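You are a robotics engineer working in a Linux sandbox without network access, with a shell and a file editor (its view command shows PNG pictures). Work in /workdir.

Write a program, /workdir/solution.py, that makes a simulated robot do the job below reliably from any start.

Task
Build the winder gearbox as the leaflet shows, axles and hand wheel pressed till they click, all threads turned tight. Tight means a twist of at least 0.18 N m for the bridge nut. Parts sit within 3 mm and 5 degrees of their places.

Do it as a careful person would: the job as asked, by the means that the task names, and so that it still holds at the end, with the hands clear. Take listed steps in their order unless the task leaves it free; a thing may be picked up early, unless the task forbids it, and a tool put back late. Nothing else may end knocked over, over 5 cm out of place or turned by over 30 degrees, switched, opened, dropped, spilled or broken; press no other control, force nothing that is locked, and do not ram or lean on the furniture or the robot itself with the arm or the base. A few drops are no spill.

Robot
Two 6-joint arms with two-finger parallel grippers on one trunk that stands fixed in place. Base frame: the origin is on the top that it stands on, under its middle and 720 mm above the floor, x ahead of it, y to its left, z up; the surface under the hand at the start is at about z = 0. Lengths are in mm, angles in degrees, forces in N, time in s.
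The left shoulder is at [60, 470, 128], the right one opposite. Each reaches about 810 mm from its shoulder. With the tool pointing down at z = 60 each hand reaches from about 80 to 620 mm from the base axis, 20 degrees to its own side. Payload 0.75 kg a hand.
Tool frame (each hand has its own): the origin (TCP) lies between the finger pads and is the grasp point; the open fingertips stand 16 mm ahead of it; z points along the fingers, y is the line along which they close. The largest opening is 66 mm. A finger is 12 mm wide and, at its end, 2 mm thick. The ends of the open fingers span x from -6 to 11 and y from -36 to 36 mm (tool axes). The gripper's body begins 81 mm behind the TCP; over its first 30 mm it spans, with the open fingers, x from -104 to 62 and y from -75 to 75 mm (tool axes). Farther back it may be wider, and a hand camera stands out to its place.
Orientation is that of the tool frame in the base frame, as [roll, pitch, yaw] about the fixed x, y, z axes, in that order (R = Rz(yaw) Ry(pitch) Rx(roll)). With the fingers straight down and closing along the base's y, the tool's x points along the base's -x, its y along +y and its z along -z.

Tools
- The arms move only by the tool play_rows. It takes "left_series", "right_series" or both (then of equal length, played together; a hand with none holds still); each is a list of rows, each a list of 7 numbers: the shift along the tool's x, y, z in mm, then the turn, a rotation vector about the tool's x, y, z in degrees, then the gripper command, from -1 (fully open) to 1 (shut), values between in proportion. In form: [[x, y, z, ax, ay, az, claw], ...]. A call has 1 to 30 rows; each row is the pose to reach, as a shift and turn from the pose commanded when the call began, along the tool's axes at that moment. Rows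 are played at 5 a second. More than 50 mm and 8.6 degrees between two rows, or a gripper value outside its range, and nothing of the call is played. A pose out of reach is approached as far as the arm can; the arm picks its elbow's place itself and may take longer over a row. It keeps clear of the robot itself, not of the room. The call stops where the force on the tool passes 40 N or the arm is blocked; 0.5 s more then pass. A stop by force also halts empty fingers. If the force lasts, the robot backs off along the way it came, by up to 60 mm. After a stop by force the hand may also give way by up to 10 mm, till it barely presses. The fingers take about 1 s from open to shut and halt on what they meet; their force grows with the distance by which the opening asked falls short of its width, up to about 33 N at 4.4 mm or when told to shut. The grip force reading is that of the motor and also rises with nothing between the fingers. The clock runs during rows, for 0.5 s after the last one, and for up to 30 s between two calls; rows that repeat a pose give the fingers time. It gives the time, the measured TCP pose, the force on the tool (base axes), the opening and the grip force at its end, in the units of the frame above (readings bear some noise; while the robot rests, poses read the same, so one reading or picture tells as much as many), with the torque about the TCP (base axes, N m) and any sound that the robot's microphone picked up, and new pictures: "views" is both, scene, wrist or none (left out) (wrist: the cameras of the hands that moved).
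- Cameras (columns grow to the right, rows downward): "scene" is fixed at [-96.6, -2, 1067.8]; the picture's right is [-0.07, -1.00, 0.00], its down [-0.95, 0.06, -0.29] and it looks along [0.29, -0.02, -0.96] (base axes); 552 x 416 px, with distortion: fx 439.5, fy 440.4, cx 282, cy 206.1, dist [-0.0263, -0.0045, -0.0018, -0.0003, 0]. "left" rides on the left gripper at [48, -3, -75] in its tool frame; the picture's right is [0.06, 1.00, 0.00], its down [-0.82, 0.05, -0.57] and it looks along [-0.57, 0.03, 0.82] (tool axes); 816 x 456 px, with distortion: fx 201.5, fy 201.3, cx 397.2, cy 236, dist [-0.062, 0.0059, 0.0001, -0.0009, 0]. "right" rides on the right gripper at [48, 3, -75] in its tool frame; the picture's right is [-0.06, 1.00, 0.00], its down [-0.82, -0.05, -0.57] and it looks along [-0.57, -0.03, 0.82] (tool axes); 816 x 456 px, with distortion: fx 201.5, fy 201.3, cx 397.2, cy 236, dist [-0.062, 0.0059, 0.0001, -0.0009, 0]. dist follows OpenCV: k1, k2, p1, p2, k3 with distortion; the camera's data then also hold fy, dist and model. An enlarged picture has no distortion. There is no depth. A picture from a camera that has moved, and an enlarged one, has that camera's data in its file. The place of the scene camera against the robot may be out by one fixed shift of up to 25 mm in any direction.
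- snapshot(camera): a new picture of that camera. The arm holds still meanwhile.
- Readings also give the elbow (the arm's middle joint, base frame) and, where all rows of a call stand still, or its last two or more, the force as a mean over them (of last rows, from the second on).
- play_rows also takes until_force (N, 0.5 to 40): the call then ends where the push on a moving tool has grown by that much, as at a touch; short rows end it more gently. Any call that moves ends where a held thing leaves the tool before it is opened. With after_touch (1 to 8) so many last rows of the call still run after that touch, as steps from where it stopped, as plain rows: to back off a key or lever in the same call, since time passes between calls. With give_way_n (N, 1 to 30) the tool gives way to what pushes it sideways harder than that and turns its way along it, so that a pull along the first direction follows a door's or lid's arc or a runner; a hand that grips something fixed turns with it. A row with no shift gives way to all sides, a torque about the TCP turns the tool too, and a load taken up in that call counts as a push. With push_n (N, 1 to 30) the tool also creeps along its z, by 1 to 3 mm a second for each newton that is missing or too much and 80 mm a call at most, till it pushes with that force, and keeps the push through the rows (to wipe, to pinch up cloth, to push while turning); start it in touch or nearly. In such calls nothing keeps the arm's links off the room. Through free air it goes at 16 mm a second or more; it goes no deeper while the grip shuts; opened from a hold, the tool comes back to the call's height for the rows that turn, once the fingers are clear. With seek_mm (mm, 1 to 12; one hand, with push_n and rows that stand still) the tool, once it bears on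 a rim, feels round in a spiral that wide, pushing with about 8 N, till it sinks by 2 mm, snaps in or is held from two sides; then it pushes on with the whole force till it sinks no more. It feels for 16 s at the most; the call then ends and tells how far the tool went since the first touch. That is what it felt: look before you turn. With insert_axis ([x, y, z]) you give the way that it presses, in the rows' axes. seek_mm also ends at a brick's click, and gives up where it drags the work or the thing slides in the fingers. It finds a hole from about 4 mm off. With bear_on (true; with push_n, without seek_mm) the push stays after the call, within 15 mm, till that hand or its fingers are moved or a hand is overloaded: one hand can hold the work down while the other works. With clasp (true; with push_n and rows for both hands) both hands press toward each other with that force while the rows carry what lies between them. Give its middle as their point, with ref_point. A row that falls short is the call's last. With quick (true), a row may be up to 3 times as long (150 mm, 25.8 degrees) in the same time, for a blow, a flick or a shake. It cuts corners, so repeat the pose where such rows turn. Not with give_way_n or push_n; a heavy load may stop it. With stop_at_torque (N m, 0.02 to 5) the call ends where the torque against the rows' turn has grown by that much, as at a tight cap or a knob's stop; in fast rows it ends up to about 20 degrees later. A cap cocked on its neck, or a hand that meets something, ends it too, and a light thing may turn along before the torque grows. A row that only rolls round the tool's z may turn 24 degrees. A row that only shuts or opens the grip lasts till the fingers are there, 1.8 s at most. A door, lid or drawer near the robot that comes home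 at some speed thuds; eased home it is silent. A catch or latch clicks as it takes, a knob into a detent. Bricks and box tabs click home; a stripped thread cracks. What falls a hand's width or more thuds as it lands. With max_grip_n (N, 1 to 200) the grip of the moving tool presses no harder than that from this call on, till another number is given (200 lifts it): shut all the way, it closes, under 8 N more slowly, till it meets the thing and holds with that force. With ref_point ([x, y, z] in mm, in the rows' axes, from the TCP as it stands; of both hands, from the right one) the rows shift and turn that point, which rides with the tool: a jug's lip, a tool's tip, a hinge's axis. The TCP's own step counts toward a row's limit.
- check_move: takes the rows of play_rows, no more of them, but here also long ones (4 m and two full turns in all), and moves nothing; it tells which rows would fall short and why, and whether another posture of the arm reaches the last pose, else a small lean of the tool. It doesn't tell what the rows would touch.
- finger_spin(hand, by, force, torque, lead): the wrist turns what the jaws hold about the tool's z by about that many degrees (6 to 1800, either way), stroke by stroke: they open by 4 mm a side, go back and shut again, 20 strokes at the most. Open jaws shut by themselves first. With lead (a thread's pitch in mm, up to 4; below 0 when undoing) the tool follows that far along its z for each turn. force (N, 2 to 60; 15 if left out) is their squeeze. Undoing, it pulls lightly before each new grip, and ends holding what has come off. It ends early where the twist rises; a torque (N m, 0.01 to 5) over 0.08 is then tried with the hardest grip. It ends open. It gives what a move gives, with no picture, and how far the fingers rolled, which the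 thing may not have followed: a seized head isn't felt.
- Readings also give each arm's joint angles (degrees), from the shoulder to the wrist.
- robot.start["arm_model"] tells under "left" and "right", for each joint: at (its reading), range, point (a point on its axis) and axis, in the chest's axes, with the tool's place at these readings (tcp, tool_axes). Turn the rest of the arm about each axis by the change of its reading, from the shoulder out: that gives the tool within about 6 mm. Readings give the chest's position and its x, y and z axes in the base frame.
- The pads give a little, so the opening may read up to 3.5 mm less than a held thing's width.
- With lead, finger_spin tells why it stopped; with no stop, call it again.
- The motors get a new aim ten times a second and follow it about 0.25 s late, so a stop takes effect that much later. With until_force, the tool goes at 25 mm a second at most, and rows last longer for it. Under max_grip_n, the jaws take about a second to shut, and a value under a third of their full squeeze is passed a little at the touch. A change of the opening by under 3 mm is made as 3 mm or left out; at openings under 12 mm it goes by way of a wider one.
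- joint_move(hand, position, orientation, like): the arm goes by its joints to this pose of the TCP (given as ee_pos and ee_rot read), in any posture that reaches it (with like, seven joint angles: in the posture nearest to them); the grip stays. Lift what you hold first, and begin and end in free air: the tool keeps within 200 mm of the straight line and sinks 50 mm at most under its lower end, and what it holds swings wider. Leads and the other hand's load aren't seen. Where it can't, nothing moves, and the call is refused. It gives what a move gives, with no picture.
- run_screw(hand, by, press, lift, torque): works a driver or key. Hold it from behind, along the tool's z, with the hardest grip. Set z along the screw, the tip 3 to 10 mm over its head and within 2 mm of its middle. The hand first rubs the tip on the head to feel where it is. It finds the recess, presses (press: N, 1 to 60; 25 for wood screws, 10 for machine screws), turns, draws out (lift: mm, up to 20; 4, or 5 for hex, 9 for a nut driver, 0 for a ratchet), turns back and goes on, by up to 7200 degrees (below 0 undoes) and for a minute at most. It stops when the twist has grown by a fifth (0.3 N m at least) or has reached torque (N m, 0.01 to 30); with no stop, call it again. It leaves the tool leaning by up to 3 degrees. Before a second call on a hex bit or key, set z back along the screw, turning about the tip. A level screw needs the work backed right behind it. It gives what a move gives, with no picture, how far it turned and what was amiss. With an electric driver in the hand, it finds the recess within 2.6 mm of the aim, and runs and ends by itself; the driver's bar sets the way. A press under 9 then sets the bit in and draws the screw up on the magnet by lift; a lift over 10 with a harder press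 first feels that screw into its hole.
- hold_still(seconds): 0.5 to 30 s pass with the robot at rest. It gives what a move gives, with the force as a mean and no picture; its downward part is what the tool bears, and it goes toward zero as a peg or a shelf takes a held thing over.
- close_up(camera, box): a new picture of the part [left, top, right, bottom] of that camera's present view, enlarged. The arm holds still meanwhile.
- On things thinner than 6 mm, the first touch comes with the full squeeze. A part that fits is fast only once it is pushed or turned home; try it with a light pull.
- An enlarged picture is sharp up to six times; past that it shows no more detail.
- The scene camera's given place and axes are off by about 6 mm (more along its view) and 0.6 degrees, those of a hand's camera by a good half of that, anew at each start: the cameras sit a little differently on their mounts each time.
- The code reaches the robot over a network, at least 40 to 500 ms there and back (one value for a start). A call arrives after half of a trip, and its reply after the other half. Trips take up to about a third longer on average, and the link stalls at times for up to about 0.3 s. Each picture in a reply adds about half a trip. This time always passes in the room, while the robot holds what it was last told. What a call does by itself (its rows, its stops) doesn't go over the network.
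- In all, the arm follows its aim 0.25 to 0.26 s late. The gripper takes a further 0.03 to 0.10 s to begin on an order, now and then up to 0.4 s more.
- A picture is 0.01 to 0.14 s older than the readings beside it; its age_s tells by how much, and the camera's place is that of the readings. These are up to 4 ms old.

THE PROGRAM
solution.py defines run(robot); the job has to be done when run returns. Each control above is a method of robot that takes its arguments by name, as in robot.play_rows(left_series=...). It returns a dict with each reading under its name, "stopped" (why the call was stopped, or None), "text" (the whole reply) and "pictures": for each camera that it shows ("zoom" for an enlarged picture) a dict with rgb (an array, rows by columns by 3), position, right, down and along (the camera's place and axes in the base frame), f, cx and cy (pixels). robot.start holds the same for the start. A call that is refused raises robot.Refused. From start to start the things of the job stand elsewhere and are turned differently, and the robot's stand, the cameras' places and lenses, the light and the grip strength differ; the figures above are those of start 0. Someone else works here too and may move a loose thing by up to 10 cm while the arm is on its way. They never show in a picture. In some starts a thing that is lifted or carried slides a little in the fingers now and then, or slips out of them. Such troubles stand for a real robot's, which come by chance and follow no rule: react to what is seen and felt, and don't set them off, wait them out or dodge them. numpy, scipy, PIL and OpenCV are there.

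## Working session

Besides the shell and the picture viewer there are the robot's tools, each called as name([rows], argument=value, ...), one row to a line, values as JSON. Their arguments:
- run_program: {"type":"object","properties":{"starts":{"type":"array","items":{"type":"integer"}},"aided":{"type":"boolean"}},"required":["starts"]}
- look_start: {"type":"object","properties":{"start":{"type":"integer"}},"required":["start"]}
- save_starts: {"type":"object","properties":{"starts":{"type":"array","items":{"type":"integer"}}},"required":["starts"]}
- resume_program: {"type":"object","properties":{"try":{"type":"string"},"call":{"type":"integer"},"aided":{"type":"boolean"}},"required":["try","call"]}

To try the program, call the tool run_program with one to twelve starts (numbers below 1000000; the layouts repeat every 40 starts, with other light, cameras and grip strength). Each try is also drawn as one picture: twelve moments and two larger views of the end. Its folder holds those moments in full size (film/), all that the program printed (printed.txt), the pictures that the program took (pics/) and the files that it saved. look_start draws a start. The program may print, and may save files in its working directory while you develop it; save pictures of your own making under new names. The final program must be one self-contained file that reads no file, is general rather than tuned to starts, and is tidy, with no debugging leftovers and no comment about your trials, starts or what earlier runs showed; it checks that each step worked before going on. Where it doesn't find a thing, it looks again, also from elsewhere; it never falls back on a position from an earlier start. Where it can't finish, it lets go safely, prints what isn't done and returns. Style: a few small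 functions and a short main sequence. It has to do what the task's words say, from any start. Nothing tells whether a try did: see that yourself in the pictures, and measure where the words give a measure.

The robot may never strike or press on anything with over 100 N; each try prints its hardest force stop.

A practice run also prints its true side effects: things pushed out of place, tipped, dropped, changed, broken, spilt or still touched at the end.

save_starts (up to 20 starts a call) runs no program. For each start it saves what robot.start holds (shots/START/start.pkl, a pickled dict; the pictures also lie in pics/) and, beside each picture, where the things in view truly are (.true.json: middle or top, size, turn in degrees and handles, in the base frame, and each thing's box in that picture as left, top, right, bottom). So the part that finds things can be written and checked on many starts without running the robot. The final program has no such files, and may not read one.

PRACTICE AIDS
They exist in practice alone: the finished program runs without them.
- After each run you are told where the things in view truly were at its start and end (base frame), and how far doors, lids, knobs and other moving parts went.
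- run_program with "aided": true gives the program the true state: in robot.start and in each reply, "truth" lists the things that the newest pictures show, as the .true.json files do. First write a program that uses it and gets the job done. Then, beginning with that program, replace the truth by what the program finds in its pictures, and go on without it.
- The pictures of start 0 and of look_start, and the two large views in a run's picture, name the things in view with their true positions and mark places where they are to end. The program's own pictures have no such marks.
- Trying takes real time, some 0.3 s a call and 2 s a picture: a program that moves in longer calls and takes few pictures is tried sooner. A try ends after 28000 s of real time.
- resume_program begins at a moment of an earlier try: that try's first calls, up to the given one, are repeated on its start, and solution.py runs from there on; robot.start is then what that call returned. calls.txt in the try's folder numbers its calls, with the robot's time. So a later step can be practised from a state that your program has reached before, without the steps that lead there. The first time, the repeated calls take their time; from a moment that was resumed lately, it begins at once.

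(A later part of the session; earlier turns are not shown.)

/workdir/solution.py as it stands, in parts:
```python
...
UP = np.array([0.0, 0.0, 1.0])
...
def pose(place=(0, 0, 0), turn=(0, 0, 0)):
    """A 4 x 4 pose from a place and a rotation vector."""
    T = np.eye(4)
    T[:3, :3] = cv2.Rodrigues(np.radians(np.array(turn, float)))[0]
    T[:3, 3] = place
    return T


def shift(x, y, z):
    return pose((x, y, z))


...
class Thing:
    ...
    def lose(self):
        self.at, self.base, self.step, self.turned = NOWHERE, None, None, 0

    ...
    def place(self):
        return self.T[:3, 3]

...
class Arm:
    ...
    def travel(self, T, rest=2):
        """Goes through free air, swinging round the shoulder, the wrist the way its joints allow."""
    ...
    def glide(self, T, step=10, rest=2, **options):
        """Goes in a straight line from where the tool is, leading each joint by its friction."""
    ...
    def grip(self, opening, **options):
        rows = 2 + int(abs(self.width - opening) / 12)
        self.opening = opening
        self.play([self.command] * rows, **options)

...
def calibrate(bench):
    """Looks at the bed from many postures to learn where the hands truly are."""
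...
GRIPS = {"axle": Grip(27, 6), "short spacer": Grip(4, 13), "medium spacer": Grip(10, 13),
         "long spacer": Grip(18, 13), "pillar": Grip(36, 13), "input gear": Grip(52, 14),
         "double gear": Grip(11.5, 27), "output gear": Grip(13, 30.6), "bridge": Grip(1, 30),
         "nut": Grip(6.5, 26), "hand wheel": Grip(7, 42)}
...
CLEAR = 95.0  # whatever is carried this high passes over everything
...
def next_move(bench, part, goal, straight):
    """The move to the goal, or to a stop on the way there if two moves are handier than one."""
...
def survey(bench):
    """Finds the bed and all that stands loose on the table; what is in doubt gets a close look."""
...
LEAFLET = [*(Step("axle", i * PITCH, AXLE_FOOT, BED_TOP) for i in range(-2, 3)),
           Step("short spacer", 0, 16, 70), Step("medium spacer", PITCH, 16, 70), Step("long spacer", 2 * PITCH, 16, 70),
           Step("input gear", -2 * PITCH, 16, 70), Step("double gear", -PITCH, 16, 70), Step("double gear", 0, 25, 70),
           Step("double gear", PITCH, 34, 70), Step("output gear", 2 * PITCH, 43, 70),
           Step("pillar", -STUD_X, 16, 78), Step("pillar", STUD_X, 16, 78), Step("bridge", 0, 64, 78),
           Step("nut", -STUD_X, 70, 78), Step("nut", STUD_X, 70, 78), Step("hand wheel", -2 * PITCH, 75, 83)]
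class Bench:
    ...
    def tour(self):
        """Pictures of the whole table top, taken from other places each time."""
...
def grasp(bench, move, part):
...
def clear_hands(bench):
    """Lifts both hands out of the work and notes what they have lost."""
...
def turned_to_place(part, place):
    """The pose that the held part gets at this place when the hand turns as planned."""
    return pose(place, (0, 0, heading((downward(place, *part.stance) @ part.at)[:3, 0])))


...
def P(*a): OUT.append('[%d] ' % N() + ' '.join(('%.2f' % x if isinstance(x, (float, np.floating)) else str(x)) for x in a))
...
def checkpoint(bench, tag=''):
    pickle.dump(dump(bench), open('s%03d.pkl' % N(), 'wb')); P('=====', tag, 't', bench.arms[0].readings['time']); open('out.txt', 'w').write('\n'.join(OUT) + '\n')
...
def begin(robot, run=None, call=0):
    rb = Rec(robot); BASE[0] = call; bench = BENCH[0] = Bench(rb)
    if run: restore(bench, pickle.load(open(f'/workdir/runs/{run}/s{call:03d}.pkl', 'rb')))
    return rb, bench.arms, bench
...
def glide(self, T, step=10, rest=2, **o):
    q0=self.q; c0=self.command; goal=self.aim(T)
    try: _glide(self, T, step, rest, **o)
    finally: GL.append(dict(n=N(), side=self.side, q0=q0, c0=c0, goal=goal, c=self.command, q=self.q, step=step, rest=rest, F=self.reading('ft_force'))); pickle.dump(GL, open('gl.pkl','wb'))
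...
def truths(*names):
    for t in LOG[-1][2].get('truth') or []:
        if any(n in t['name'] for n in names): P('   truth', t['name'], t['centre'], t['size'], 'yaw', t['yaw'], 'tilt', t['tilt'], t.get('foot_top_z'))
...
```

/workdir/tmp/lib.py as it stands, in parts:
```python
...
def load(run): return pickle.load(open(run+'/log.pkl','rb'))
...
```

```bash
cd /workdir && cat src/a_math.py src/d_arm.py src/e_cal.py
```

```text
import re
from collections import namedtuple
from itertools import product

import cv2
import numpy as np
from numpy.linalg import inv, norm
from scipy.ndimage import gaussian_filter1d
from scipy.optimize import least_squares
from scipy.spatial.transform import Rotation

UP = np.array([0.0, 0.0, 1.0])

# ---------------------------------------------------------------- poses (mm, degrees)


def pose(place=(0, 0, 0), turn=(0, 0, 0)):
    """A 4 x 4 pose from a place and a rotation vector."""
    T = np.eye(4)
    T[:3, :3] = cv2.Rodrigues(np.radians(np.array(turn, float)))[0]
    T[:3, 3] = place
    return T


def shift(x, y, z):
    return pose((x, y, z))


def spin(axis, angle):
    return pose(turn=np.eye(3)[axis] * angle)


def twist(x):
    return pose(x[:3], x[3:6])


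def untwist(T):
    return np.r_[T[:3, 3], Rotation.from_matrix(T[:3, :3]).as_rotvec(degrees=True)]


def carry(T, points):
    return np.asarray(points, float) @ T[:3, :3].T + T[:3, 3]


def unit(v):
    return v / (norm(v, axis=-1, keepdims=True) + 1e-12)


def heading(v):
    return np.degrees(np.arctan2(v[1], v[0]))


def wrap(angle):
    return (angle + 180) % 360 - 180


def downward(place, yaw, lean=0):
    """Fingers down, the camera on the side `yaw`; `lean` tips the fingers away from it."""
    return pose(place, (0, 0, yaw)) @ spin(0, 180) @ spin(1, -lean)


# ---------------------------------------------------------------- arm geometry

SHOULDER = np.array([60.0, 470.0, 128.0])
ELBOW, FOREARM, HAND = np.array([59.55, 0, 300]), 300.0, 199.7
UPPER_ARM, CRANK = norm(ELBOW), heading(ELBOW[::-2])
STIFFNESS = np.array([1.4, 4.5, 3.8, 0.78, 1.55, 0.2])  # N m per degree
FRICTION = np.array([0.35, 0.65, 0.6, 0.2, 0.2, 0.35])  # degrees that a joint trails its aim
SHOULDER_ALONE = np.eye(6)[1]
MOUNT = {1: twist([47.6, -2.9, -74.1, -28.07, -26.45, 83.63]),
         -1: twist([48.0, 3.05, -74.7, -26.86, -28.53, 90.21])}


def links(q, side):
    """The frames after each joint: waist, shoulder, elbow, forearm roll, wrist pitch, tool roll."""
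    frames = [pose(SHOULDER * [1, side, 1], (0, 0, q[0]))]
    for step in (spin(1, q[1]), pose(ELBOW, (0, q[2] - 90, 0)),
                 pose((FOREARM, 0, 0), (q[3], 0, 0)), spin(1, q[4]),
                 spin(1, 90) @ pose((0, 0, HAND), (0, 0, q[5]))):
        frames.append(frames[-1] @ step)
    return frames


def tool_at(q, side):
    return links(q, side)[-1]


def wrist_of(T, side):
    return T[:3, 3] - HAND * T[:3, 2] - SHOULDER * [1, side, 1]


def joints_for(T, side):
    wrist = wrist_of(T, side)
    span = norm(wrist)

    def corner(a, b, c):
        return np.degrees(np.arccos(np.clip((a * a + b * b - c * c) / (2 * a * b), -1, 1)))

    waist = heading(wrist)
    shoulder = heading((wrist[2], norm(wrist[:2]))) - corner(UPPER_ARM, span, FOREARM) - CRANK
    elbow = 180 - corner(UPPER_ARM, FOREARM, span) + CRANK
    rest = inv(spin(2, waist) @ spin(1, shoulder + elbow - 90)) @ T @ spin(1, -90)
    return np.r_[waist, shoulder, elbow, Rotation.from_matrix(rest[:3, :3]).as_euler("XYX", degrees=True)]


def levers(q, side, point):
    """Which way and how far this point moves for a degree of each joint."""
    return np.radians([np.cross(frame[:3, axis], point - frame[:3, 3])
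                       for frame, axis in zip(links(q, side), (2, 1, 1, 0, 1, 2))])


def leads(q, side, point, force):
    """How far each motor's aim must lead its joint for the arm to exert this force at this point."""
    return np.degrees(levers(q, side, point)) @ force / 1000 / STIFFNESS


def sag(q):
    """How far each motor's aim must lead its joint to bear the arm's weight."""
    upper, fore = np.sin(np.radians([q[1] + CRANK, q[1] + q[2]]))
    hand = leads(q, 1, carry(tool_at(q, 1), -100 * UP), 5.2 * UP)
    return hand - (0, 0.1 * upper + 0.53 * fore, 0.22 * fore, 0, 0, 0)


# ---------------------------------------------------------------- one arm


class Trouble(Exception):
    """A step went wrong."""


class Arm:
    """Moves in true poses: `fault` holds the offsets of its joints and of its hand."""

    def __init__(self, robot, side, readings):
        self.robot, self.side, self.readings = robot, side, readings
        self.name = "left" if side > 0 else "right"
        self.fault, self.mount = np.zeros(12), MOUNT[side]
        self.astray, self.fingers_seen = True, False
        self.opening, self.command, self.lag = 66.0, None, np.zeros(3)
        self.clicks, self.pops, self.snapped = 0, 0, False

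    def call(self, control, **arguments):
        try:
            reply = getattr(self.robot, control)(**arguments)
        except self.robot.Refused as refusal:
            raise Trouble(refusal) from None
        self.readings.update(reply)
        for sound in re.findall("snap|pop", " ".join(re.findall("^heard.*", reply["text"], re.MULTILINE))):
            self.snapped = sound == "snap"
            self.clicks += 1 if self.snapped else -1
            self.pops += not self.snapped
        return reply

    def reading(self, key):
        return self.readings[f"{self.name}_{key}"]

    @property
    def q(self):
        turn = Rotation.from_euler("xyz", self.reading("ee_rot"), degrees=True).as_rotvec(degrees=True)
        return joints_for(pose(self.reading("ee_pos"), turn), self.side)

    @property
    def T(self):
        return self.tool(self.q, self.fault)

    @property
    def width(self):
        return self.reading("gripper_width")

    @property
    def torque(self):
        return self.reading("moment")[2]

    @property
    def repose(self):
        """The aims under which the arm stays where it is and pushes on nothing."""
        q = np.delete(self.reading("joint angles"), 2) * (-self.side, 1, 1, -self.side, 1, -self.side)
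        return q + sag(q)

    def tool(self, q, fault):
        return tool_at(q + fault[:6], self.side) @ twist(fault[6:])

    def levers(self, point):
        return levers(self.q + self.fault[:6], self.side, point)

    def leads(self, point, force):
        return leads(self.q + self.fault[:6], self.side, point, force)

    def aim(self, T):
        q = joints_for(T @ inv(twist(self.fault[6:])), self.side) - self.fault[:6]
        return q + sag(q)

    def jump(self, q):
        """Goes to these joint aims by the robot's own planner, which also makes the command known."""
        T = tool_at(q, self.side)
        self.call("joint_move", hand=self.name, position=T[:3, 3].tolist(), like=self.reading("joint angles"),
                  orientation=Rotation.from_matrix(T[:3, :3]).as_euler("xyz", degrees=True).tolist())
        self.command, self.astray = q, False

    def series(self, aims):
        """These joint aims as the rows of one call."""
        origin = inv(tool_at(self.command, self.side))
        return {self.name + "_series": [[*untwist(origin @ tool_at(q, self.side)).tolist(), 1 - self.opening / 33] for q in aims]}

    def reaches(self, poses):
        return "fall short" not in self.call("check_move", **self.series(map(self.aim, poses)))["text"]

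    def play(self, keys, **options):
        """Plays joint aims, one a row, with more rows between those that lie too far apart."""
        aims = []
        for a, b in zip([self.command, *keys], keys):
            step = untwist(inv(tool_at(a, self.side)) @ tool_at(b, self.side))
            rows = max(norm(step[:3]) / 45, norm(step[3:]) / 8) if any(a[:5] != b[:5]) else 0
            aims += list(np.linspace(a, b, int(rows) + 2)[1:])
        for batch in (aims[i:i + 30] for i in range(0, len(aims), 30)):
            reply = self.call("play_rows", **self.series(batch), views="none", **options)
            self.command = batch[-1]
            if reply["stopped"] or "out of reach" in reply["text"]:
                self.command, self.astray = self.q + (0 if reply["stopped"] else sag(self.q)), True
                raise Trouble(reply["stopped"] or f"the {self.name} arm does not reach")

    def travel(self, T, rest=2):
        """Goes through free air, swinging round the shoulder, the wrist the way its joints allow."""
        if self.astray:
            self.jump(self.repose)
        start, end, axis = self.command, self.aim(T), SHOULDER * [1, self.side, 0]
        a, b = (tool_at(q, self.side)[:3, 3] - axis for q in (start, end))
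        ends = np.array([(np.radians(heading(p)), norm(p[:2]), p[2]) for p in (a, b)])
        turn = abs(end - start)
        count = int(max(norm(np.diff(ends, axis=0) * (ends[:, 1].max(), 1, 1)) / 35, turn.max() / 5,
                        turn[[0, 3, 5]].sum() / 7)) + 1
        aims = []
        for share in np.arange(1, count + 1) / count:
            angle, radius, z = ends[0] + (ends[1] - ends[0]) * share
            step = tool_at(start + (end - start) * share, self.side)
            step[:3, 3] = axis + (min(radius * np.cos(angle), max(a[0], b[0], 220)), radius * np.sin(angle), z)
            aims.append(joints_for(step, self.side))
        self.play(aims + [end] * rest)

    def glide(self, T, step=10, rest=2, **options):
        """Goes in a straight line from where the tool is, leading each joint by its friction."""
        origin = self.T
        way = untwist(inv(origin) @ T)
        count = int(max(norm(way[:3]) / step, norm(way[3:]) / 5)) + 1
        aims = np.array([self.aim(origin @ twist(way * i / count)) for i in range(count + 1)])
        aims = list(aims[1:] + FRICTION * np.clip((aims[1:] - aims[0]) / 0.15, -1, 1))
        self.play(aims + aims[-1:] * rest, **options)

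    def lower(self, T, step=5, rest=1):
        """Glides down through free air and learns how far the fingertips trail."""
        self.glide(pose(-self.lag) @ T, step, rest)
        off = carry(self.T, TIP) - carry(T, TIP)
        self.lag = np.clip(self.lag + off * (0.5, 0.5, 0.7), (-2, -2, -5), (2, 2, 5))

    def centre(self, point, target, within, way=None):
        """Aims a point of the tool at the target by the wrist alone; returns how far it then has to go along `way`.

        The joints stick and slip, so the fewer of them move, the truer is the way: by default that of the shoulder."""
        turns = urge = np.zeros(2)
        for count in range(14):
            place = carry(self.T, point)
            levers = self.levers(place)
            steps = np.linalg.solve(np.c_[levers[1] if way is None else way, levers[3], levers[4]], target - place)
            stuck = abs(steps[1:] - turns) < 0.25 * abs(turns)
            rest, turns, urge = steps[0], steps[1:], (urge + 0.05 * np.sign(turns)) * stuck
            off = abs(turns) * norm(levers[3:5], axis=1)
            P('  centre', off * np.sign(turns))
            if norm(off) < within * (1 + count / 12):
                break
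            lead = (turns + np.clip(0.7 * turns, -0.14, 0.14) + urge) * (off > within / 2)
            self.play([self.repose + np.r_[0, 0, 0, lead, 0]] * 2)
        return rest

    def dip(self, point, target, depth):
        """Lowers a point of the tool so far past the target by the shoulder alone."""
        turn = self.centre(point, target, 0.6) + depth / norm(self.levers(target)[1])
        leads = np.sign(turn) * np.r_[0, np.linspace(0.4, FRICTION[1] + abs(turn), 7)]
        self.play([self.repose + lead * SHOULDER_ALONE for lead in leads])

    def rise(self, z, rest=0):
        """Lifts the fingertips straight up to this height."""
        self.glide(pose(UP * max(15, z - carry(self.T, TIP)[2])) @ self.T, 15, rest)

    def click(self, point, most):
        """Bears down ever harder till it snaps; returns False if nothing was there to bear on.

        The shoulder does the work; the other joints are led by just what they yield, so that they drag nothing aside."""
        force, base, floor = 0, self.repose, carry(self.T, TIP)[2] - 8
        shoulder = max(self.command[1], base[1] + FRICTION[1])
        while not self.snapped and force < most and self.reading("ft_force")[2] < 33:
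            if carry(self.T, TIP)[2] < floor:
                return False
            shoulder += 0.35
            per_newton = self.leads(point, -UP)
            force = max(0, (shoulder - FRICTION[1] - self.repose[1]) / per_newton[1])
            q0 = self.q
            self.play([np.where(SHOULDER_ALONE, shoulder, base + force * per_newton)] * 3)
            P('  bear', force, self.q - q0, self.reading('ft_force'), self.reading('moment'), carry(self.T, TIP) - point)
        P('click', self.snapped, force, self.reading('ft_force'), carry(self.T, TIP) - point)
        return True

    def ease(self, point):
        """Takes the load off all joints at once and lifts, so that the fingertips have no time to drag."""
        aims = self.repose + self.leads(point, 10 * UP)
        self.play([aims, aims - 2 * SHOULDER_ALONE])

    def push(self, force, point):
        """Bears down on a point harder by this force."""
        lead = self.leads(point, -force * UP)
        self.play([self.command + lead * share for share in (0.5, 1, 1, 1)])

    def roll(self, angle, step, **options):
        """Turns the last joint alone to this angle; returns whether no torque stopped it."""
        angles = np.linspace(self.command[5], angle, int(abs(angle - self.command[5]) / step) + 2)[1:]
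        try:
            self.play([np.r_[self.command[:5], a] for a in angles], **options)
        except Trouble as stop:
            if "torque" not in str(stop):
                raise
            return False
        return True

    def grip(self, opening, **options):
        rows = 2 + int(abs(self.width - opening) / 12)
        self.opening = opening
        self.play([self.command] * rows, **options)

    def look(self, points=None):
        """An enlarged picture that takes in these points, or all that lies below the hand."""
        T, size = self.T @ self.mount, np.array([816, 456])
        uv = np.array([(198, 5), (596, 223)])
        if points is not None:
            p = carry(inv(T), points)
            xy = np.clip(p[:, :2] / np.maximum(p[:, 2:], 1), -2, 2)
            uv = xy * (1 + BARREL * np.minimum((xy ** 2).sum(1, keepdims=True), 3)) * FOCAL + CENTRE
        half = size / 2 * np.clip(((np.ptp(uv, axis=0) + 10) / size).max(), 1 / 6, 0.8)
        middle = np.clip((uv.min(0) + uv.max(0)) / 2, half, size - half)
        box = [int(round(edge)) for edge in (*(middle - half), *(middle + half))]
        picture = self.call("close_up", camera=self.name, box=box)["pictures"]["zoom"]
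        return View(picture, T, Thing("fingers", self.T, shape=Fingers(self.width)))

    def find_fingers(self):
        """Learns how the camera sits on its mount from where it sees the fingers."""
        edges = moved(self.T, Fingers(self.width).edges(None))
        view = self.look(carry(self.T, TIP + [(x, y, 0) for x in (-25, 25) for y in (-60, 60)]))
        moves = np.array([move + UP * z for move in grid(9, 1) for z in np.arange(-15, 16, 1.5)]) @ self.T[:3, :3].T
        best = pose(moves[match(view, edges, moves, 0.7).argmax()])
        found, share = fit(view, best @ self.T @ pose(TIP), moved(best, edges), np.repeat([5, 0.2], 3), (1.5, 1, 0.7))
        if share > 0.6:
            self.mount, self.fingers_seen = pose(TIP) @ inv(found) @ self.T @ self.mount, True


FOCAL, CENTRE, BARREL = 201.5, (397.2, 236), -0.062


# ---------------------------------------------------------------- calibration

Sight = namedtuple("Sight", "arm q view points uv normal")


def adjust(arms, bed, sights):
    """Fits both arms' faults and the bed's place to what was seen of the bed."""
    doubt, yaw = np.tile([1.8] * 6 + [0.4] * 3 + [0.25] * 3, 2), heading(bed.T[:3, 0])

    def misfit(x):
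        B, off = pose((*x[24:26], 0), (0, 0, x[26])), []
        for s in sights:
            camera = s.arm.tool(s.q, x[:12] if s.arm is arms[0] else x[12:24]) @ s.arm.mount
            off.append(((s.view.pixels(carry(B, s.points), camera) - s.uv) * s.normal).sum(1))
        return np.r_[np.concatenate(off), 0.6 * x[:24] / doubt, 0.1 * (x[26] - yaw)]

    count = sum(len(s.uv) for s in sights)
    x = np.r_[arms[0].fault, arms[1].fault, bed.T[:2, 3], yaw]
    x = least_squares(misfit, x, loss=lambda z: lenient(z, count), f_scale=max(0.3, 40 / count), max_nfev=25).x
    arms[0].fault, arms[1].fault, bed.at = x[:12], x[12:24], pose((*x[24:26], 0), (0, 0, x[26]))
    for s in sights:
        s.view.fingers.at = s.arm.tool(s.q, s.arm.fault)
        s.view.T = s.view.fingers.at @ s.arm.mount


def find_rings(view):
    """The middles of the bed's teal and blue rings, as far as they show, by their x on the bed."""
    inner, ring, outer = (np.exp(-(norm(square(26), axis=2) - radius) ** 2 / 4) for radius in (11, 15.5, 20))
    cells, colours = view.plan(BED_TOP)
    scores = np.minimum(*(resemblance(colours @ (-1, 0.5, 0.5), ring - beside) for beside in (inner, outer)))
    found, rim = {}, circle(15.5, 0)[:, :3]
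    for score, place in peaks(cells, scores, 3):
        on, within = np.log(view.sample(view.pixels(np.array([place + rim, place + 0.65 * rim]))))
        red, green, blue = np.median(np.nan_to_num(on - within), axis=0)
        if score > 0.55 and blue - red > 0.2:
            found.setdefault(2 * PITCH * (1 if blue - green > 0.3 * (blue - red) else -1), place)
    P('rings', list(found))
    return found


def find_bed(bench):
    """Places the bed roughly, by its two rings."""
    rings = {}
    for view in bench.tour():
        rings.update(find_rings(view))
        if len(rings) == 2:
            teal, blue = (rings[x] for x in sorted(rings))
            bench.bed.at = pose((teal + blue) / 2 * [1, 1, 0], (0, 0, heading(blue - teal)))
            return
    raise Trouble("the bed is not to be seen")


def calibrate(bench):
    """Looks at the bed from many postures to learn where the hands truly are."""
    bed, sights = bench.bed, []
    for arm in bench.arms:
        arm.fault = np.zeros(12)
    find_bed(bench)
    for arm in bench.arms:
        bench.make_way(arm)
        for back, height, roll, lean in ((70, 200, 0, 0), (40, 150, 70, 0), (40, 150, -70, 0), (160, 130, 0, 25),
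                                         (0, 210, 140 * arm.side, 0)):
            away = (bed.place - SHOULDER * [1, arm.side, 0]) * [1, 1, 0]
            place = bed.place - unit(away) * max(back, norm(away) - 500) + UP * height
            place[0] = min(place[0], 330)
            arm.travel(downward(place, heading(away) + 180 + roll, lean), rest=4)
            if not arm.fingers_seen:
                arm.find_fingers()
            view = arm.look(bed.cage(25))
            rings = find_rings(view)
            if rings:
                points, seen = np.repeat([[(x, 0, BED_TOP) for x in rings], list(rings.values())], 2, axis=1)
                scale = norm(seen[0] - view.T[:3, 3]) / view.f[0]
                sights.append(Sight(arm, arm.q, view, points, view.pixels(seen), np.tile(np.eye(2), (len(rings), 1)) * scale))
                adjust(bench.arms, bed, sights)
    for reach in (2.5, 1.5, 1.0, 0.7) if sights else ():
        for i, s in enumerate(sights):
            edges = s.view.outline([bed], bench.things)
            sights[i] = Sight(*s[:3], carry(inv(bed.T), edges[:, :3]), *trace(s.view, edges, reach))
        adjust(bench.arms, bed, sights)
    P('calibrated', np.array([support(s.view, [bed]) for s in sights]), bench.arms[0].fault[:6], bench.arms[1].fault[:6], untwist(bed.T))
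    if any(sum(s.arm is arm and support(s.view, [bed]) > 0.3 for s in sights) < 3 for arm in bench.arms):
        raise Trouble("the hands' pictures of the bed do not agree")
    bench.calibrated = True
```

```bash
cd /workdir && cat src/dev.py src/x_exp.py tmp/full.sh tmp/mk.sh tmp/final.py tmp/t43.py tmp/t146.py tmp/t147.py
```

```text
import pickle, os, time, traceback
np.set_printoptions(suppress=True, linewidth=200, precision=2)
LOG = []; OUT = []; BASE = [0]
class Rec:
    def __init__(s, robot): s.r = robot; s.start = robot.start; s.Refused = robot.Refused; s.last = robot.start; LOG.append(('start', {}, robot.start))
    def __getattr__(s, n):
        def f(**k):
            try: r = getattr(s.r, n)(**k)
            except Exception as e: P('REFUSED', n, str(e)[:200]); raise
            LOG.append((n, k, r))
            if 'left_ee_pos' in r: s.last = r
            if r.get('stopped'): P('STOP', r['stopped'][:200])
            for l in r['text'].split('\n'):
                if l.startswith('heard'): P(l)
            return r
        return f
def N(): return len(LOG) - 1 + BASE[0]
def P(*a): OUT.append('[%d] ' % N() + ' '.join(('%.2f' % x if isinstance(x, (float, np.floating)) else str(x)) for x in a))
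VIEWS = []
def save():
    for n, k, r in LOG: r.pop('pictures', None) if n != 'start' else None
    pickle.dump(LOG, open('log.pkl', 'wb')); open('out.txt', 'w').write('\n'.join(OUT) + '\n'); pickle.dump(VIEWS, open('views.pkl', 'wb'))
def mark(v, pts, name, im=None, col=(0, 0, 255)):
    if im is None: im = (255 * ((v.rgb[..., ::-1] - 8) / 255) ** 0.7).astype(np.uint8).copy()
    for u in v.pixels(pts[:, :3]): cv2.circle(im, (int(u[0] * 8), int(u[1] * 8)), 7, col, -1, cv2.LINE_AA, 3)
    cv2.imwrite('m%03d_%s.jpg' % (N(), name), im); return im
def say(A, tag):
    r = A.robot.last; extra = [l for l in r['text'].split('\n') if not l.startswith(('left_', 'right_', 'chest', 'time', 'left joints', 'right joints', 'stops so', 'stopped'))]
    P(tag, 't', r['time'], 'at', A.T[:3, 3], 'F', A.reading('ft_force'), 'M', A.reading('moment'), 'w', A.width, '|', (r['stopped'] or '')[:110], extra or '')
def tip(tag, f):
    P(tag, untwist(inv(f.bench.bed.T @ f.seat) @ f.part.T)[:5], 'F', f.arm.reading('ft_force'), 'w', f.arm.width)
def dump(bench):
    idx = lambda b: None if b is None else ('arm', b.side) if isinstance(b, Arm) else bench.things.index(b)
    return dict(arms=[{n: np.copy(getattr(a, n)) if n in ('fault', 'mount') else getattr(a, n) for n in a.__dict__ if n not in ('robot', 'readings')} for a in bench.arms],
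                things=[(t.name, t.at.copy(), idx(t.base), {k: v for k, v in ((k, tuple(v) if isinstance(v, tuple) else v) for k, v in t.__dict__.items()) if k not in ('name', 'at', 'base', 'shape')}) for t in bench.things],
                other={k: tuple(v) if isinstance(v, tuple) else [t.at for t in v] if k == 'rests' else v for k, v in bench.__dict__.items() if k not in ('arms', 'bed', 'rack', 'things')})
def checkpoint(bench, tag=''):
    pickle.dump(dump(bench), open('s%03d.pkl' % N(), 'wb')); P('=====', tag, 't', bench.arms[0].readings['time']); open('out.txt', 'w').write('\n'.join(OUT) + '\n')
def restore(bench, st):
    arms = bench.arms
    for a, d in zip(arms, st['arms']):
        if 'snaps' in d: d['clicks'] = d.pop('snaps') - d.get('pops', 0)
        a.__dict__.update(d)
    things = [Thing(n, at) for n, at, *_ in st['things']]
    for t, (_, _, b, extra) in zip(things, st['things']):
        t.base = None if b is None else things[b] if isinstance(b, int) else arms[b[1] < 0]; t.__dict__.update(extra); t.step = t.step and Step(*t.step)
    for t, (*_, extra) in zip(things, st['things']):
        if 'place_yaw' in extra: t.stance = t.place_yaw, t.lean
        if 'tight' not in extra: t.tight = bool(t.step)
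    st['other'].pop('slack_nuts', 0)
    bench.bed, bench.rack = things[:2]; bench.things = things; bench.__dict__.update(st['other']); bench.rests = [Thing('rest', T) for T in bench.rests]; bench.last = Step(*st['other'].get('last', LEAFLET[0])); return bench
BENCH = [None]
def begin(robot, run=None, call=0):
    rb = Rec(robot); BASE[0] = call; bench = BENCH[0] = Bench(rb)
    if run: restore(bench, pickle.load(open(f'/workdir/runs/{run}/s{call:03d}.pkl', 'rb')))
    return rb, bench.arms, bench
_fit, _look = fit, Arm.look
def fit(view, T, edges, *a):
    F, share = _fit(view, T, edges, *a); import sys; who = sys._getframe(1).f_code.co_name
    if who != 'fitted': P('  fit', who, len(edges), share, untwist(inv(T) @ F)[[0, 1, 2, 5]])
    if len(edges) and who != 'fitted': mark(view, moved(F @ inv(T), edges), who)
    return F, share
def look(self, points=None):
    v = _look(self, points); import sys
    VIEWS.append(dict(n=N(), who=sys._getframe(1).f_code.co_name, side=self.side, T=v.T, tool=self.T, q=self.q, width=self.width, f=v.f, centre=v.centre, state=dump(BENCH[0]) if BENCH[0] else None, truth=LOG[-1][2].get('truth'))); return v
Arm.look = look
def guarded(f):
    def run(robot):
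        try: f(robot)
        except Exception: P(traceback.format_exc()[-900:])
        finally:
            if BENCH[0]: checkpoint(BENCH[0], 'end')
            save()
    return run
GL=[]; _glide=Arm.glide
def glide(self, T, step=10, rest=2, **o):
    q0=self.q; c0=self.command; goal=self.aim(T)
    try: _glide(self, T, step, rest, **o)
    finally: GL.append(dict(n=N(), side=self.side, q0=q0, c0=c0, goal=goal, c=self.command, q=self.q, step=step, rest=rest, F=self.reading('ft_force'))); pickle.dump(GL, open('gl.pkl','wb'))
Arm.glide=glide
LIMIT = 7
def snap(bench, arm, part, m=25, tag='done'):
    v = arm.look(part.cage(m)); mark(v, v.outline([part], bench.things), tag); return v
def truths(*names):
    for t in LOG[-1][2].get('truth') or []:
        if any(n in t['name'] for n in names): P('   truth', t['name'], t['centre'], t['size'], 'yaw', t['yaw'], 'tilt', t['tilt'], t.get('foot_top_z'))
cd /workdir; sh tmp/mk.sh <<'EOF'
@guarded
def run(robot):
    rb, arms, bench = begin(robot)
    main(bench)
EOF
cd /workdir; cat src/[a-w]_*.py src/dev.py src/x_exp.py - > solution.py
import glob, re, ast
text = ''.join(open(f).read() for f in sorted(glob.glob('/workdir/src/[a-w]_*.py')))
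drop = ('P(', 'tip(', 'checkpoint(', 'mark(', 'q0 = self.q', 'q0, tip0 =', 'best_room =', 'before = part.at')
text = '\n'.join(l for l in text.split('\n') if not l.strip().startswith(drop))
text = text.replace('def main(bench):\n', 'def run(robot):\n    bench = Bench(robot)\n').replace('range(LIMIT)', 'range(12)')
ast.parse(text)
open('/workdir/final.py', 'w').write(text)
print(len(text.split('\n')), 'lines; longest', max(map(len, text.split('\n'))))
exec(open('/workdir/tmp/off.py').read())
_views=views
for f in ('d_arm','e_cal','f_plan','g_find','h_job'): exec(open(f'/workdir/src/{f}.py').read())
exec(open('/workdir/src/dev.py').read().split('_fit, _look')[0])
views=_views
class R: start={}
def bench_of(v): return restore(Bench(R),v.state)

class Hand:
    def __init__(s,T): s.T=T
def scene(v):
    b=bench_of(v)
    for t in b.things:
        if isinstance(t.base,Arm): t.base=Hand(v.fingers.T)
    return b
exec(open('/workdir/tmp/t43.py').read())
run=sys.argv[1]; lo,hi=map(int,sys.argv[2:4]); p=np.array(list(map(float,sys.argv[4:7])))
ims=[]
for v in views(run):
    if not lo<=v.n<=hi: continue
    c=v.pixels(p)
    if not (0<c[0]<v.size[0] and 0<c[1]<v.size[1]): continue
    s=v.f[0]/norm(v.T[:3,3]-p); k=450/(130*s)
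    im=(255*((v.rgb[...,::-1]-8)/255)**0.7).astype(np.uint8)
    im=cv2.warpAffine(im,np.array([[k,0,225-k*c[0]],[0,k,225-k*c[1]]]),(450,450),flags=cv2.INTER_CUBIC); cv2.putText(im,'%d %s'%(v.n,v.who),(5,20),0,0.7,(0,255,255),2); ims.append(im)
ims=ims[:8]; ims+=[ims[0]*0]*(-len(ims)%4)
cv2.imwrite('/workdir/tmp/a.png',np.vstack([np.hstack(ims[i:i+4]) for i in range(0,len(ims),4)]))
exec(open('/workdir/tmp/t43.py').read())
def P(*a): pass
import os
for run in sorted(os.listdir('/workdir/runs')):
    if run[:3] not in ('090','091'): continue
    V=[]; 
    for v in views(run):
        if v.who=='tour': V.append(v); continue
        if len(V)>=10:
            b=scene(v); V=V[-10:]
            present=[round(t.at[0,3]/38) for t in b.things if t.name=='axle' and t.base is b.rack]
            for t in [t for t in b.things if t.name=='axle' and t.base is b.rack]: b.things.remove(t)
            row=[]
            for i in range(-2,3):
                a=Thing('axle',shift(38*i,0,6),b.rack)
                sc=[best_guess(b,w,a,grid(3,0.8))[0] for w in V if len(w.outline([a],b.things))>100]
                row.append('%s%.2f/%.2f(%d)'%('*' if i in present else ' ',np.mean(sc) if sc else -1,max(sc+[0]),len(sc)))
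            print(run,v.n,*row,flush=True)
        V=[]
        if v.n>500: break
```

```bash
cd /workdir && ls runs | tail -5 && ls runs/091_start48 | grep -v "^m[0-9]\|^s[0-9]" && grep -l "has slipped\|SLIP?" runs/0[5-9]*/out.txt | while read f; do echo $f; grep -m2 "SLIP?" $f; done 2>/dev/null | head -80; cat tmp/off.py; cat tmp/brief.py
```

```text
091_start51
091_start52
091_start53
091_start54
091_start55
calls.txt
film
film.png
gl.pkl
log.pkl
out.txt
pics
printed.txt
solution.py
views.pkl
runs/052_start10/out.txt
[572] SLIP? the bridge does not go down 29.40
[605] SLIP? the bridge does not go down 29.40
runs/052_start9/out.txt
[428] SLIP? stopped in row 10 (right hand): the held thing left the tool; the commanded pose is now the measured one 0.00
runs/083_start16/out.txt
[401] SLIP? the medium spacer does not go down 12.30
[439] SLIP? the medium spacer does not go down 12.30
runs/083_start18/out.txt
[195] SLIP? the axle does not go on 4.80
[320] SLIP? the axle does not go on 4.60
runs/086_start22/out.txt
[753] SLIP? the bridge does not go on 29.30
[850] SLIP? the bridge does not go on 29.30
runs/088_start12/out.txt
[1210] SLIP? the bed is not where it was 40.60
runs/088_start22/out.txt
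[777] SLIP? the bridge does not go on 29.30
[928] SLIP? the bridge does not go on 29.30
runs/088_start32/out.txt
[245] SLIP? the axle does not go on 4.50
runs/090_start40/out.txt
[163] SLIP? the axle does not go on 4.50
[265] SLIP? the axle does not go on 4.50
runs/091_start48/out.txt
[431] SLIP? stopped in row 8 (right hand): the held thing left the tool; the commanded pose is now the measured one 0.00
import sys,pickle,glob,time
for f in ('a_math','b_shapes','c_vision'): exec(open(f'/workdir/src/{f}.py').read())
sys.path.insert(0,'/workdir/tmp'); from tile import tile
np.set_printoptions(suppress=True, linewidth=200, precision=2)
def ee(r,n): return pose(r[n+'_ee_pos'],Rotation.from_euler('xyz',r[n+'_ee_rot'],degrees=True).as_rotvec(degrees=True))
def setfault(v,fault):
    v.tool=tool_at(v.q+fault[:6],v.side); v.T=v.tool@twist(fault[6:])@MOUNT[v.side]; v.fingers=Thing('fingers',v.tool,shape=Fingers(v.width))
def zooms(run,faults=None):
    L=pickle.load(open(f'/workdir/runs/{run}/log.pkl','rb')); out=[]
    for i,(n,k,r) in enumerate(L):
        if n=='close_up' and k['camera']!='scene':
            nm=k['camera']; side=1 if nm=='left' else -1
            v=View(r['pictures']['zoom'],None,None); v.side=side; v.i=i; v.q=joints_for(ee(last,nm),side); v.width=last[nm+'_gripper_width']; v.truth=r.get('truth')
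            setfault(v,faults[side] if faults else np.zeros(12)); out.append(v)
        elif 'left_ee_pos' in r: last=r
    return out
def draw(v,pts,col=(0,0,255),im=None,gamma=.7):
    if im is None: im=(255*((v.rgb[...,::-1]-8)/255)**gamma).astype(np.uint8).copy()
    for u in v.pixels(pts[:,:3]): cv2.circle(im,(int(u[0]*8),int(u[1]*8)),7,col,-1,cv2.LINE_AA,3)
    return im
TRUTH=pickle.load(open('/workdir/tmp/allt.pkl','rb'))
def views(run):
    V=pickle.load(open(f'/workdir/runs/{run}/views.pkl','rb')); F=sorted(glob.glob(f'/workdir/runs/{run}/pics/*zoom*.png'),key=lambda f:int(f.split('/')[-1].split('_')[0]))[-len(V):]; out=[]
    for d,f in zip(V,F):
        v=View(dict(rgb=cv2.imread(f)[...,::-1],f=d['f'][0],fy=d['f'][1],cx=d['centre'][0],cy=d['centre'][1]),d['T'],Thing('fingers',d['tool'],shape=Fingers(d['width'])))
        v.__dict__.update({k:d[k] for k in ('n','who','side','q','state','truth','tool')}); v.file=f; yield v
import sys,glob,re
for d in sorted(glob.glob(f'/workdir/runs/{sys.argv[1]}*')):
    try: L=open(d+'/out.txt').read().split('\n')
    except: print(d,'no out'); continue
    o=[]; last=''
    for l in L:
        m=re.match(r'\[(\d+)\] (.*)',l)
        if not m: 
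            if l.strip(): last=l.strip()[:120]
            continue
        n,t=m.groups()
        if t.startswith('====='):
            k=re.match(r"===== Step\(name='(.*?)', x=(?:np.float64\()?(-?\d+)",t)
            if k: o.append(' |%s:%s%s'%(n,''.join(w[0] for w in k.group(1).split()).upper(),k.group(2)))
            elif 'click' in t: o.append(' |%s:click'%n)
            elif 'end' in t: o.append(' END@%s %s %s'%(n,t.split()[-1],last))
        elif t.startswith('enter'): o.append('.')
        elif t.startswith('heard'): o.append(' '+t[7:])
        elif t.startswith('press'): o.append(' P%d'%float(re.search(r'-?[\d.]+',t).group()))
        elif t.startswith('move') and t.endswith('False'): o.append(' relay')
        elif re.match(r'-?\d+ \[',t): o.append('~')
        elif t.startswith(('TROUBLE','STOP','REFUSED','DONE')) and 'torque' not in t: o.append('\n   <%s %s>'%(n,t[:100]))
    print(d[14:],''.join(o))
```

```bash
cd /workdir && grep -c "" /dev/null; for f in runs/0[4-9]*/out.txt; do n=$(grep -c "STOP.*left the tool" $f); if [ $n -gt 0 ]; then echo "== $f"; grep -B2 -A3 "STOP.*left the tool" $f | cut -c1-170 | head -8; fi; done; ls runs | wc -l; ls -d runs/0[89]* | wc -l
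```

```text
0
== runs/048_start6/out.txt
[727] turned 152.59 [-1.82 -3.06 -1.66] [-0.5, -0.8, -3.7] 0.10
[732] turned 452.00 [-0.43 -3.32 -2.84] [-2.9, 2.4, 2.9] 0.12
[737] STOP stopped in row 6 (left hand): the held thing left the tool; the commanded pose is now the measured one
[737] SLIP? stopped in row 6 (left hand): the held thing left the tool; the commanded pose is now the measured one 0.00
[741]   fit see_bed 523 0.24 [ 0.12 -0.41 -0.01 -0.1 ]
[741]   fit see_bed 533 0.65 [-0.05  0.74 -0.09 -0.65]
== runs/048_start8/out.txt
[907] turned 1647.29 [-1.74  0.86  3.35] [-2.9, -4.3, 0.3] 0.12
[912] turned 1946.23 [-0.87  0.22  4.  ] [1.3, 1.9, 0.9] 0.15
[917] STOP stopped in row 24 (right hand): the held thing left the tool; the commanded pose is now the measured one
[917] SLIP? stopped in row 24 (right hand): the held thing left the tool; the commanded pose is now the measured one 0.00
[921]   fit see_bed 360 0.69 [ 0.3  -1.02 -0.09 -0.02]
[921]   bed 0.72
== runs/052_start10/out.txt
[1031] turned 1648.94 [-0.84 -0.7   5.02] [1.6, -3.4, -1.1] 0.15
[1036] turned 1948.75 [-0.97 -0.9   5.31] [-1.0, 2.7, -0.1] 0.14
[1044] STOP stopped in row 20 (left hand): the held thing left the tool; the commanded pose is now the measured one
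[1044] turned 2219.88 [-3.02  9.64  4.63] [2.2, -1.1, 1.0] -0.07
[1053] STOP stopped in row 5 (left hand): the torque grew by the amount asked; the commanded pose is now the measured one
[1056] tight 2229.68 0.45 [0.15 0.18 0.19 0.18 0.18 0.14 0.15 0.14] [-0.23 -5.18 10.62]
== runs/052_start3/out.txt
[727] turned 1648.46 [0.03 1.96 5.98] [0.5, 2.2, -0.7] 0.16
[732] turned 1947.78 [-0.88  2.17  6.54] [0.1, -5.0, 0.4] 0.11
[740] STOP stopped in row 28 (left hand): the held thing left the tool; the commanded pose is now the measured one
[740] turned 2237.49 [-1.44  9.5   7.05] [-0.6, 3.8, -0.8] -0.05
[753]   fit see_bed 490 0.08 [ 0.49 -0.81 -0.02 -0.03]
[753]   fit see_bed 462 0.05 [ 0.67 -0.33  0.03  0.04]
== runs/052_start9/out.txt
[425] gripped 25.70 [ 0.01 -0.79 11.38]
[427] ===== held t 802.40
[428] STOP stopped in row 10 (right hand): the held thing left the tool; the commanded pose is now the measured one
[428] SLIP? stopped in row 10 (right hand): the held thing left the tool; the commanded pose is now the measured one 0.00
[428] TROUBLE stopped in row 10 (right hand): the held thing left the tool; the commanded pose is now the measured one
[454] found rack 0.64 [330.49 297.78   0.  ] 91.00
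== runs/077_start11/out.txt
[865] RES 18 [ 0.08 -0.86 -0.97 -5.61 -2.4   0.36] [ 2.    1.53 21.57] [5.4, -6.7, 21.8] [-0.18, -0.49, -0.35]
[866] RES 21 [ 0.13 -1.02 -1.04 -6.12 -2.61  0.28] [ 2.27  1.83 21.54] [7.1, -7.1, 23.1] [-0.14, -0.85, -0.3]
[867] STOP stopped in row 1 (left hand): the held thing left the tool; the commanded pose is now the measured one
[867] Traceback (most recent call last):
  File "solution.py", line 1597, in run
    try: f(robot)
== runs/083_start14/out.txt
[621] STOP stopped in row 8 (right hand): the torque grew by the amount asked; the commanded pose is now the measured one
[621] turned 2254.56 [-2.48 -6.29  3.02] [-0.7, 0.7, 0.1] -0.12
[634] STOP stopped in row 1 (right hand): the held thing left the tool; the commanded pose is now the measured one
[638]   fit see_bed 338 0.17 [-0.33  1.1   0.03 -0.12]
[638]   fit see_bed 351 0.56 [-0.17 -1.15 -0.12 -0.99]
[638]   bed 0.80
== runs/086_start18/out.txt
[708] turned 1938.65 [-1.5   1.71  2.33] [2.4, -3.5, 1.5] 0.11
[716] turned 2232.37 [-2.98  2.26  3.08] [-2.5, 2.3, -0.2] 0.39
[727] STOP stopped in row 1 (left hand): the held thing left the tool; the commanded pose is now the measured one
[731]   fit see_bed 360 0.11 [-0.31 -0.35  0.02 -0.01]
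[731]   fit see_bed 359 0.29 [-0.33  0.11  0.01  0.35]
[731]   bed 0.59
== runs/086_start24/out.txt
[1073]   fit settle 193 0.24 [ 0.43 -0.21 -0.21  0.  ]
[1075]   fit settle 185 0.26 [ 0.25 -0.17  0.16 -0.  ]
[1077] STOP stopped in row 4 (left hand): the held thing left the tool; the commanded pose is now the measured one
[1081]   fit see_bed 442 0.34 [-0.46 -1.42 -0.17  0.19]
[1081]   fit see_bed 362 0.31 [-0.19 -0.3  -0.08  0.06]
[1081]   bed 0.53
== runs/086_start26/out.txt
[539]   fit settle 220 0.49 [-0.12  0.07  0.57  0.01]
[541] gripped 12.20 [ 1.01 -0.85 35.23]
[542] STOP stopped in row 3 (right hand): the held thing left the tool; the commanded pose is now the measured one
[542] TROUBLE stopped in row 3 (right hand): the held thing left the tool; the commanded pose is now the measured one
[570] found rack 0.50 [372.06 275.88   0.  ] 89.70
[570] found bridge 0.47 [355.86  19.71  12.  ] -83.00
--
[618]   fit settle 322 0.97 [ 0.08 -0.31 -0.03  0.01]
== runs/088_start12/out.txt
[991] turned 1646.28 [-2.32 -1.33  4.65] [0.5, -7.0, 0.2] 0.15
[997] turned 1945.24 [-1.91 -1.84  3.47] [0.7, -5.9, 5.3] 0.19
[1006] STOP stopped in row 3 (left hand): the held thing left the tool; the commanded pose is now the measured one
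[1010]   fit see_bed 242 0.10 [ 0.01 -0.99  0.02 -0.04]
[1010]   fit see_bed 307 0.14 [-0.28 -0.21 -0.01  0.01]
[1010]   bed 0.28
== runs/091_start48/out.txt
[428] gripped 25.50 [-0.28 -0.13 11.07]
[430] ===== held t 957.40
[431] STOP stopped in row 8 (right hand): the held thing left the tool; the commanded pose is now the measured one
[431] SLIP? stopped in row 8 (right hand): the held thing left the tool; the commanded pose is now the measured one 0.00
[431] TROUBLE stopped in row 8 (right hand): the held thing left the tool; the commanded pose is now the measured one
[459] bed there 0.55
== runs/091_start53/out.txt
[201]   fit settle 169 0.74 [-0.27  0.18  0.52 -0.  ]
[203] gripped 11.60 [ 0.05 -2.22  6.1 ]
[205] STOP stopped in row 1 (left hand): the held thing left the tool; the commanded pose is now the measured one
[205] TROUBLE stopped in row 1 (left hand): the held thing left the tool; the commanded pose is now the measured one
[231] bed there 0.70
[231] bed elsewhere 0.70 [-0.4  0.4  0.   0.   0.  -0. ]
170
51
```

```bash
cd /workdir && python3 - <<'EOF'
import pickle
T=pickle.load(open('tmp/allt.pkl','rb'))
print(type(T), len(T))
k=list(T)[0] if isinstance(T,dict) else 0
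print(T[k] if not isinstance(T[k],list) else T[k][:3])
EOF
sed -n 1,400p runs/091_start48/out.txt | grep -n "found\|confirm" | head -40
```

```text
<class 'dict'> 40
[{'name': 'gearbox bed', 'centre': [213.0, 36.0, 39.0], 'size': [260.0, 76.0, 78.0], 'yaw': -102.0, 'tilt': 0, 'foot_top_z': [0.0, 78.0], 'box': [422, -20, 696, 118]}, {'name': 'short spacer', 'centre': [295.0, 310.0, 4.0], 'size': [13.0, 13.0, 9.0], 'yaw': 98.0, 'tilt': 0, 'foot_top_z': [0.0, 9.0], 'box': [687, 123, 705, 136]}, {'name': 'medium spacer', 'centre': [298.0, 371.0, 9.0], 'size': [13.0, 13.0, 18.0], 'yaw': 66.0, 'tilt': 0, 'foot_top_z': [0.0, 18.0], 'box': [720, 126, 751, 138]}]
16:[57] found rack 0.58 [400.78 240.94   0.  ] 92.00
17:[57] found bridge 0.64 [ 389.5  -105.55   12.  ] -86.00
18:[57] found double gear 0.41 [ 363.08 -312.57    0.  ] 0.00
19:[57] found double gear 0.39 [ 198.9  -476.58    0.  ] 22.50
20:[57] found double gear 0.39 [ 225.77 -192.89    0.  ] 7.50
21:[57] found output gear 0.39 [ 123.48 -265.39    0.  ] 11.25
22:[57] found hand wheel 0.58 [ 300.91 -521.62    0.  ] 0.00
23:[57] found input gear 0.27 [ 324.1  -409.08    0.  ] 0.00
24:[57] found pillar 0.62 [364.48 104.19   0.  ] 0.00
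25:[57] found pillar 0.51 [ 93.81 174.43   0.  ] 0.00
26:[57] found nut 0.63 [232.82 200.2    0.  ] 22.50
27:[57] found nut 0.59 [159.78 146.88   0.  ] 7.50
28:[57] found long spacer 0.71 [321.7 288.8   0. ] 0.00
31:[63] confirm [323.1  287.76  -0.97]
32:[63] found medium spacer 0.76 [286.81 228.69   0.  ] 0.00
35:[67] confirm [287.38 228.48  -0.62]
36:[67] found short spacer 0.71 [292.55 426.82   0.  ] 0.00
39:[71] confirm [293.46 426.13  -0.25]
381:[459] found rack 0.63 [398.52 244.73   0.  ] -88.30
382:[459] found bridge 0.58 [ 389.49 -105.56   12.  ] -86.00
383:[459] found double gear 0.31 [ 199.66 -476.47    0.  ] 22.50
384:[459] found output gear 0.42 [ 124.04 -264.89    0.  ] 11.25
385:[459] found hand wheel 0.58 [ 300.85 -522.54    0.  ] 0.00
386:[459] found pillar 0.59 [365.09 104.61   0.  ] 0.00
387:[459] found pillar 0.55 [ 94.89 177.67   0.  ] 0.00
388:[459] found nut 0.63 [234.2  200.33   0.  ] 22.50
389:[459] found nut 0.57 [160.7  147.83   0.  ] 7.50
```

```bash
cd /workdir && cat > tmp/drops.py <<'EOF'
import random
def drop_one(bench, name, u, rng):
    step = next(s for s in LEAFLET if s.name == name)
    goal = bench.bed.T @ shift(step.x, 0, step.z)
    part = next(t for t in bench.things if t.name == name and t.place[2] > -100 and not t.step)
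    move = next_move(bench, part, goal, True)
    arm = move.arm
    grasp(bench, move, part)
    series = arm.series
    def opening(aims):
        rows = series(aims); key = list(rows)[0]
        for r in rows[key][max(0, int(u * len(rows[key])) - 1):]: r[6] = 1 - (GRIPS[name].width + 8) / 33
        return rows
    try:
        if u < 0:
            arm.glide(pose(UP * -u) @ arm.T, rest=0); arm.grip(GRIPS[name].width + 8)
        else:
            arm.glide(pose(UP * 20) @ arm.T, rest=0); arm.glide(pose(UP * max(0, CLEAR - part.place[2])) @ arm.T, step=30, rest=0)
            arm.series = opening
            arm.travel(pose(UP * (CLEAR + 10 - move.goal[2, 3])) @ turned_to_place(part, move.goal[:3, 3]) @ inv(part.at), rest=0)
    except Trouble as t: P('T', t)
    arm.series = series
    arm.opening = GRIPS[name].width + 12
    P('DROPPED', name, u, part.place)
    part.lose(); clear_hands(bench)
EOF
(cat tmp/drops.py; cat <<'EOF'
@guarded
def run(robot):
    rb, arms, bench = begin(robot)
    rng = random.Random(int(robot.start['left_ee_pos'][0] * 1000 + robot.start['right_ee_pos'][1] * 10))
    calibrate(bench); survey(bench)
    checkpoint(bench, 'surveyed')
    for name in ['axle', 'input gear', 'pillar', rng.choice(['long spacer', 'medium spacer', 'short spacer']), 'double gear', 'output gear', 'nut', 'hand wheel']:
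        try: drop_one(bench, name, rng.choice([-30, -70, rng.uniform(0.1, 0.8), rng.uniform(0.1, 0.8), rng.uniform(0.1, 0.8)]), rng)
        except Trouble as t: P('TROUBLE', t); clear_hands(bench)
    checkpoint(bench, 'dropped')
    for v in bench.tour(): truths('')
EOF
) | sh tmp/mk.sh; python3 -c "import ast;ast.parse(open('solution.py').read())"
```

```text
(no output)
```

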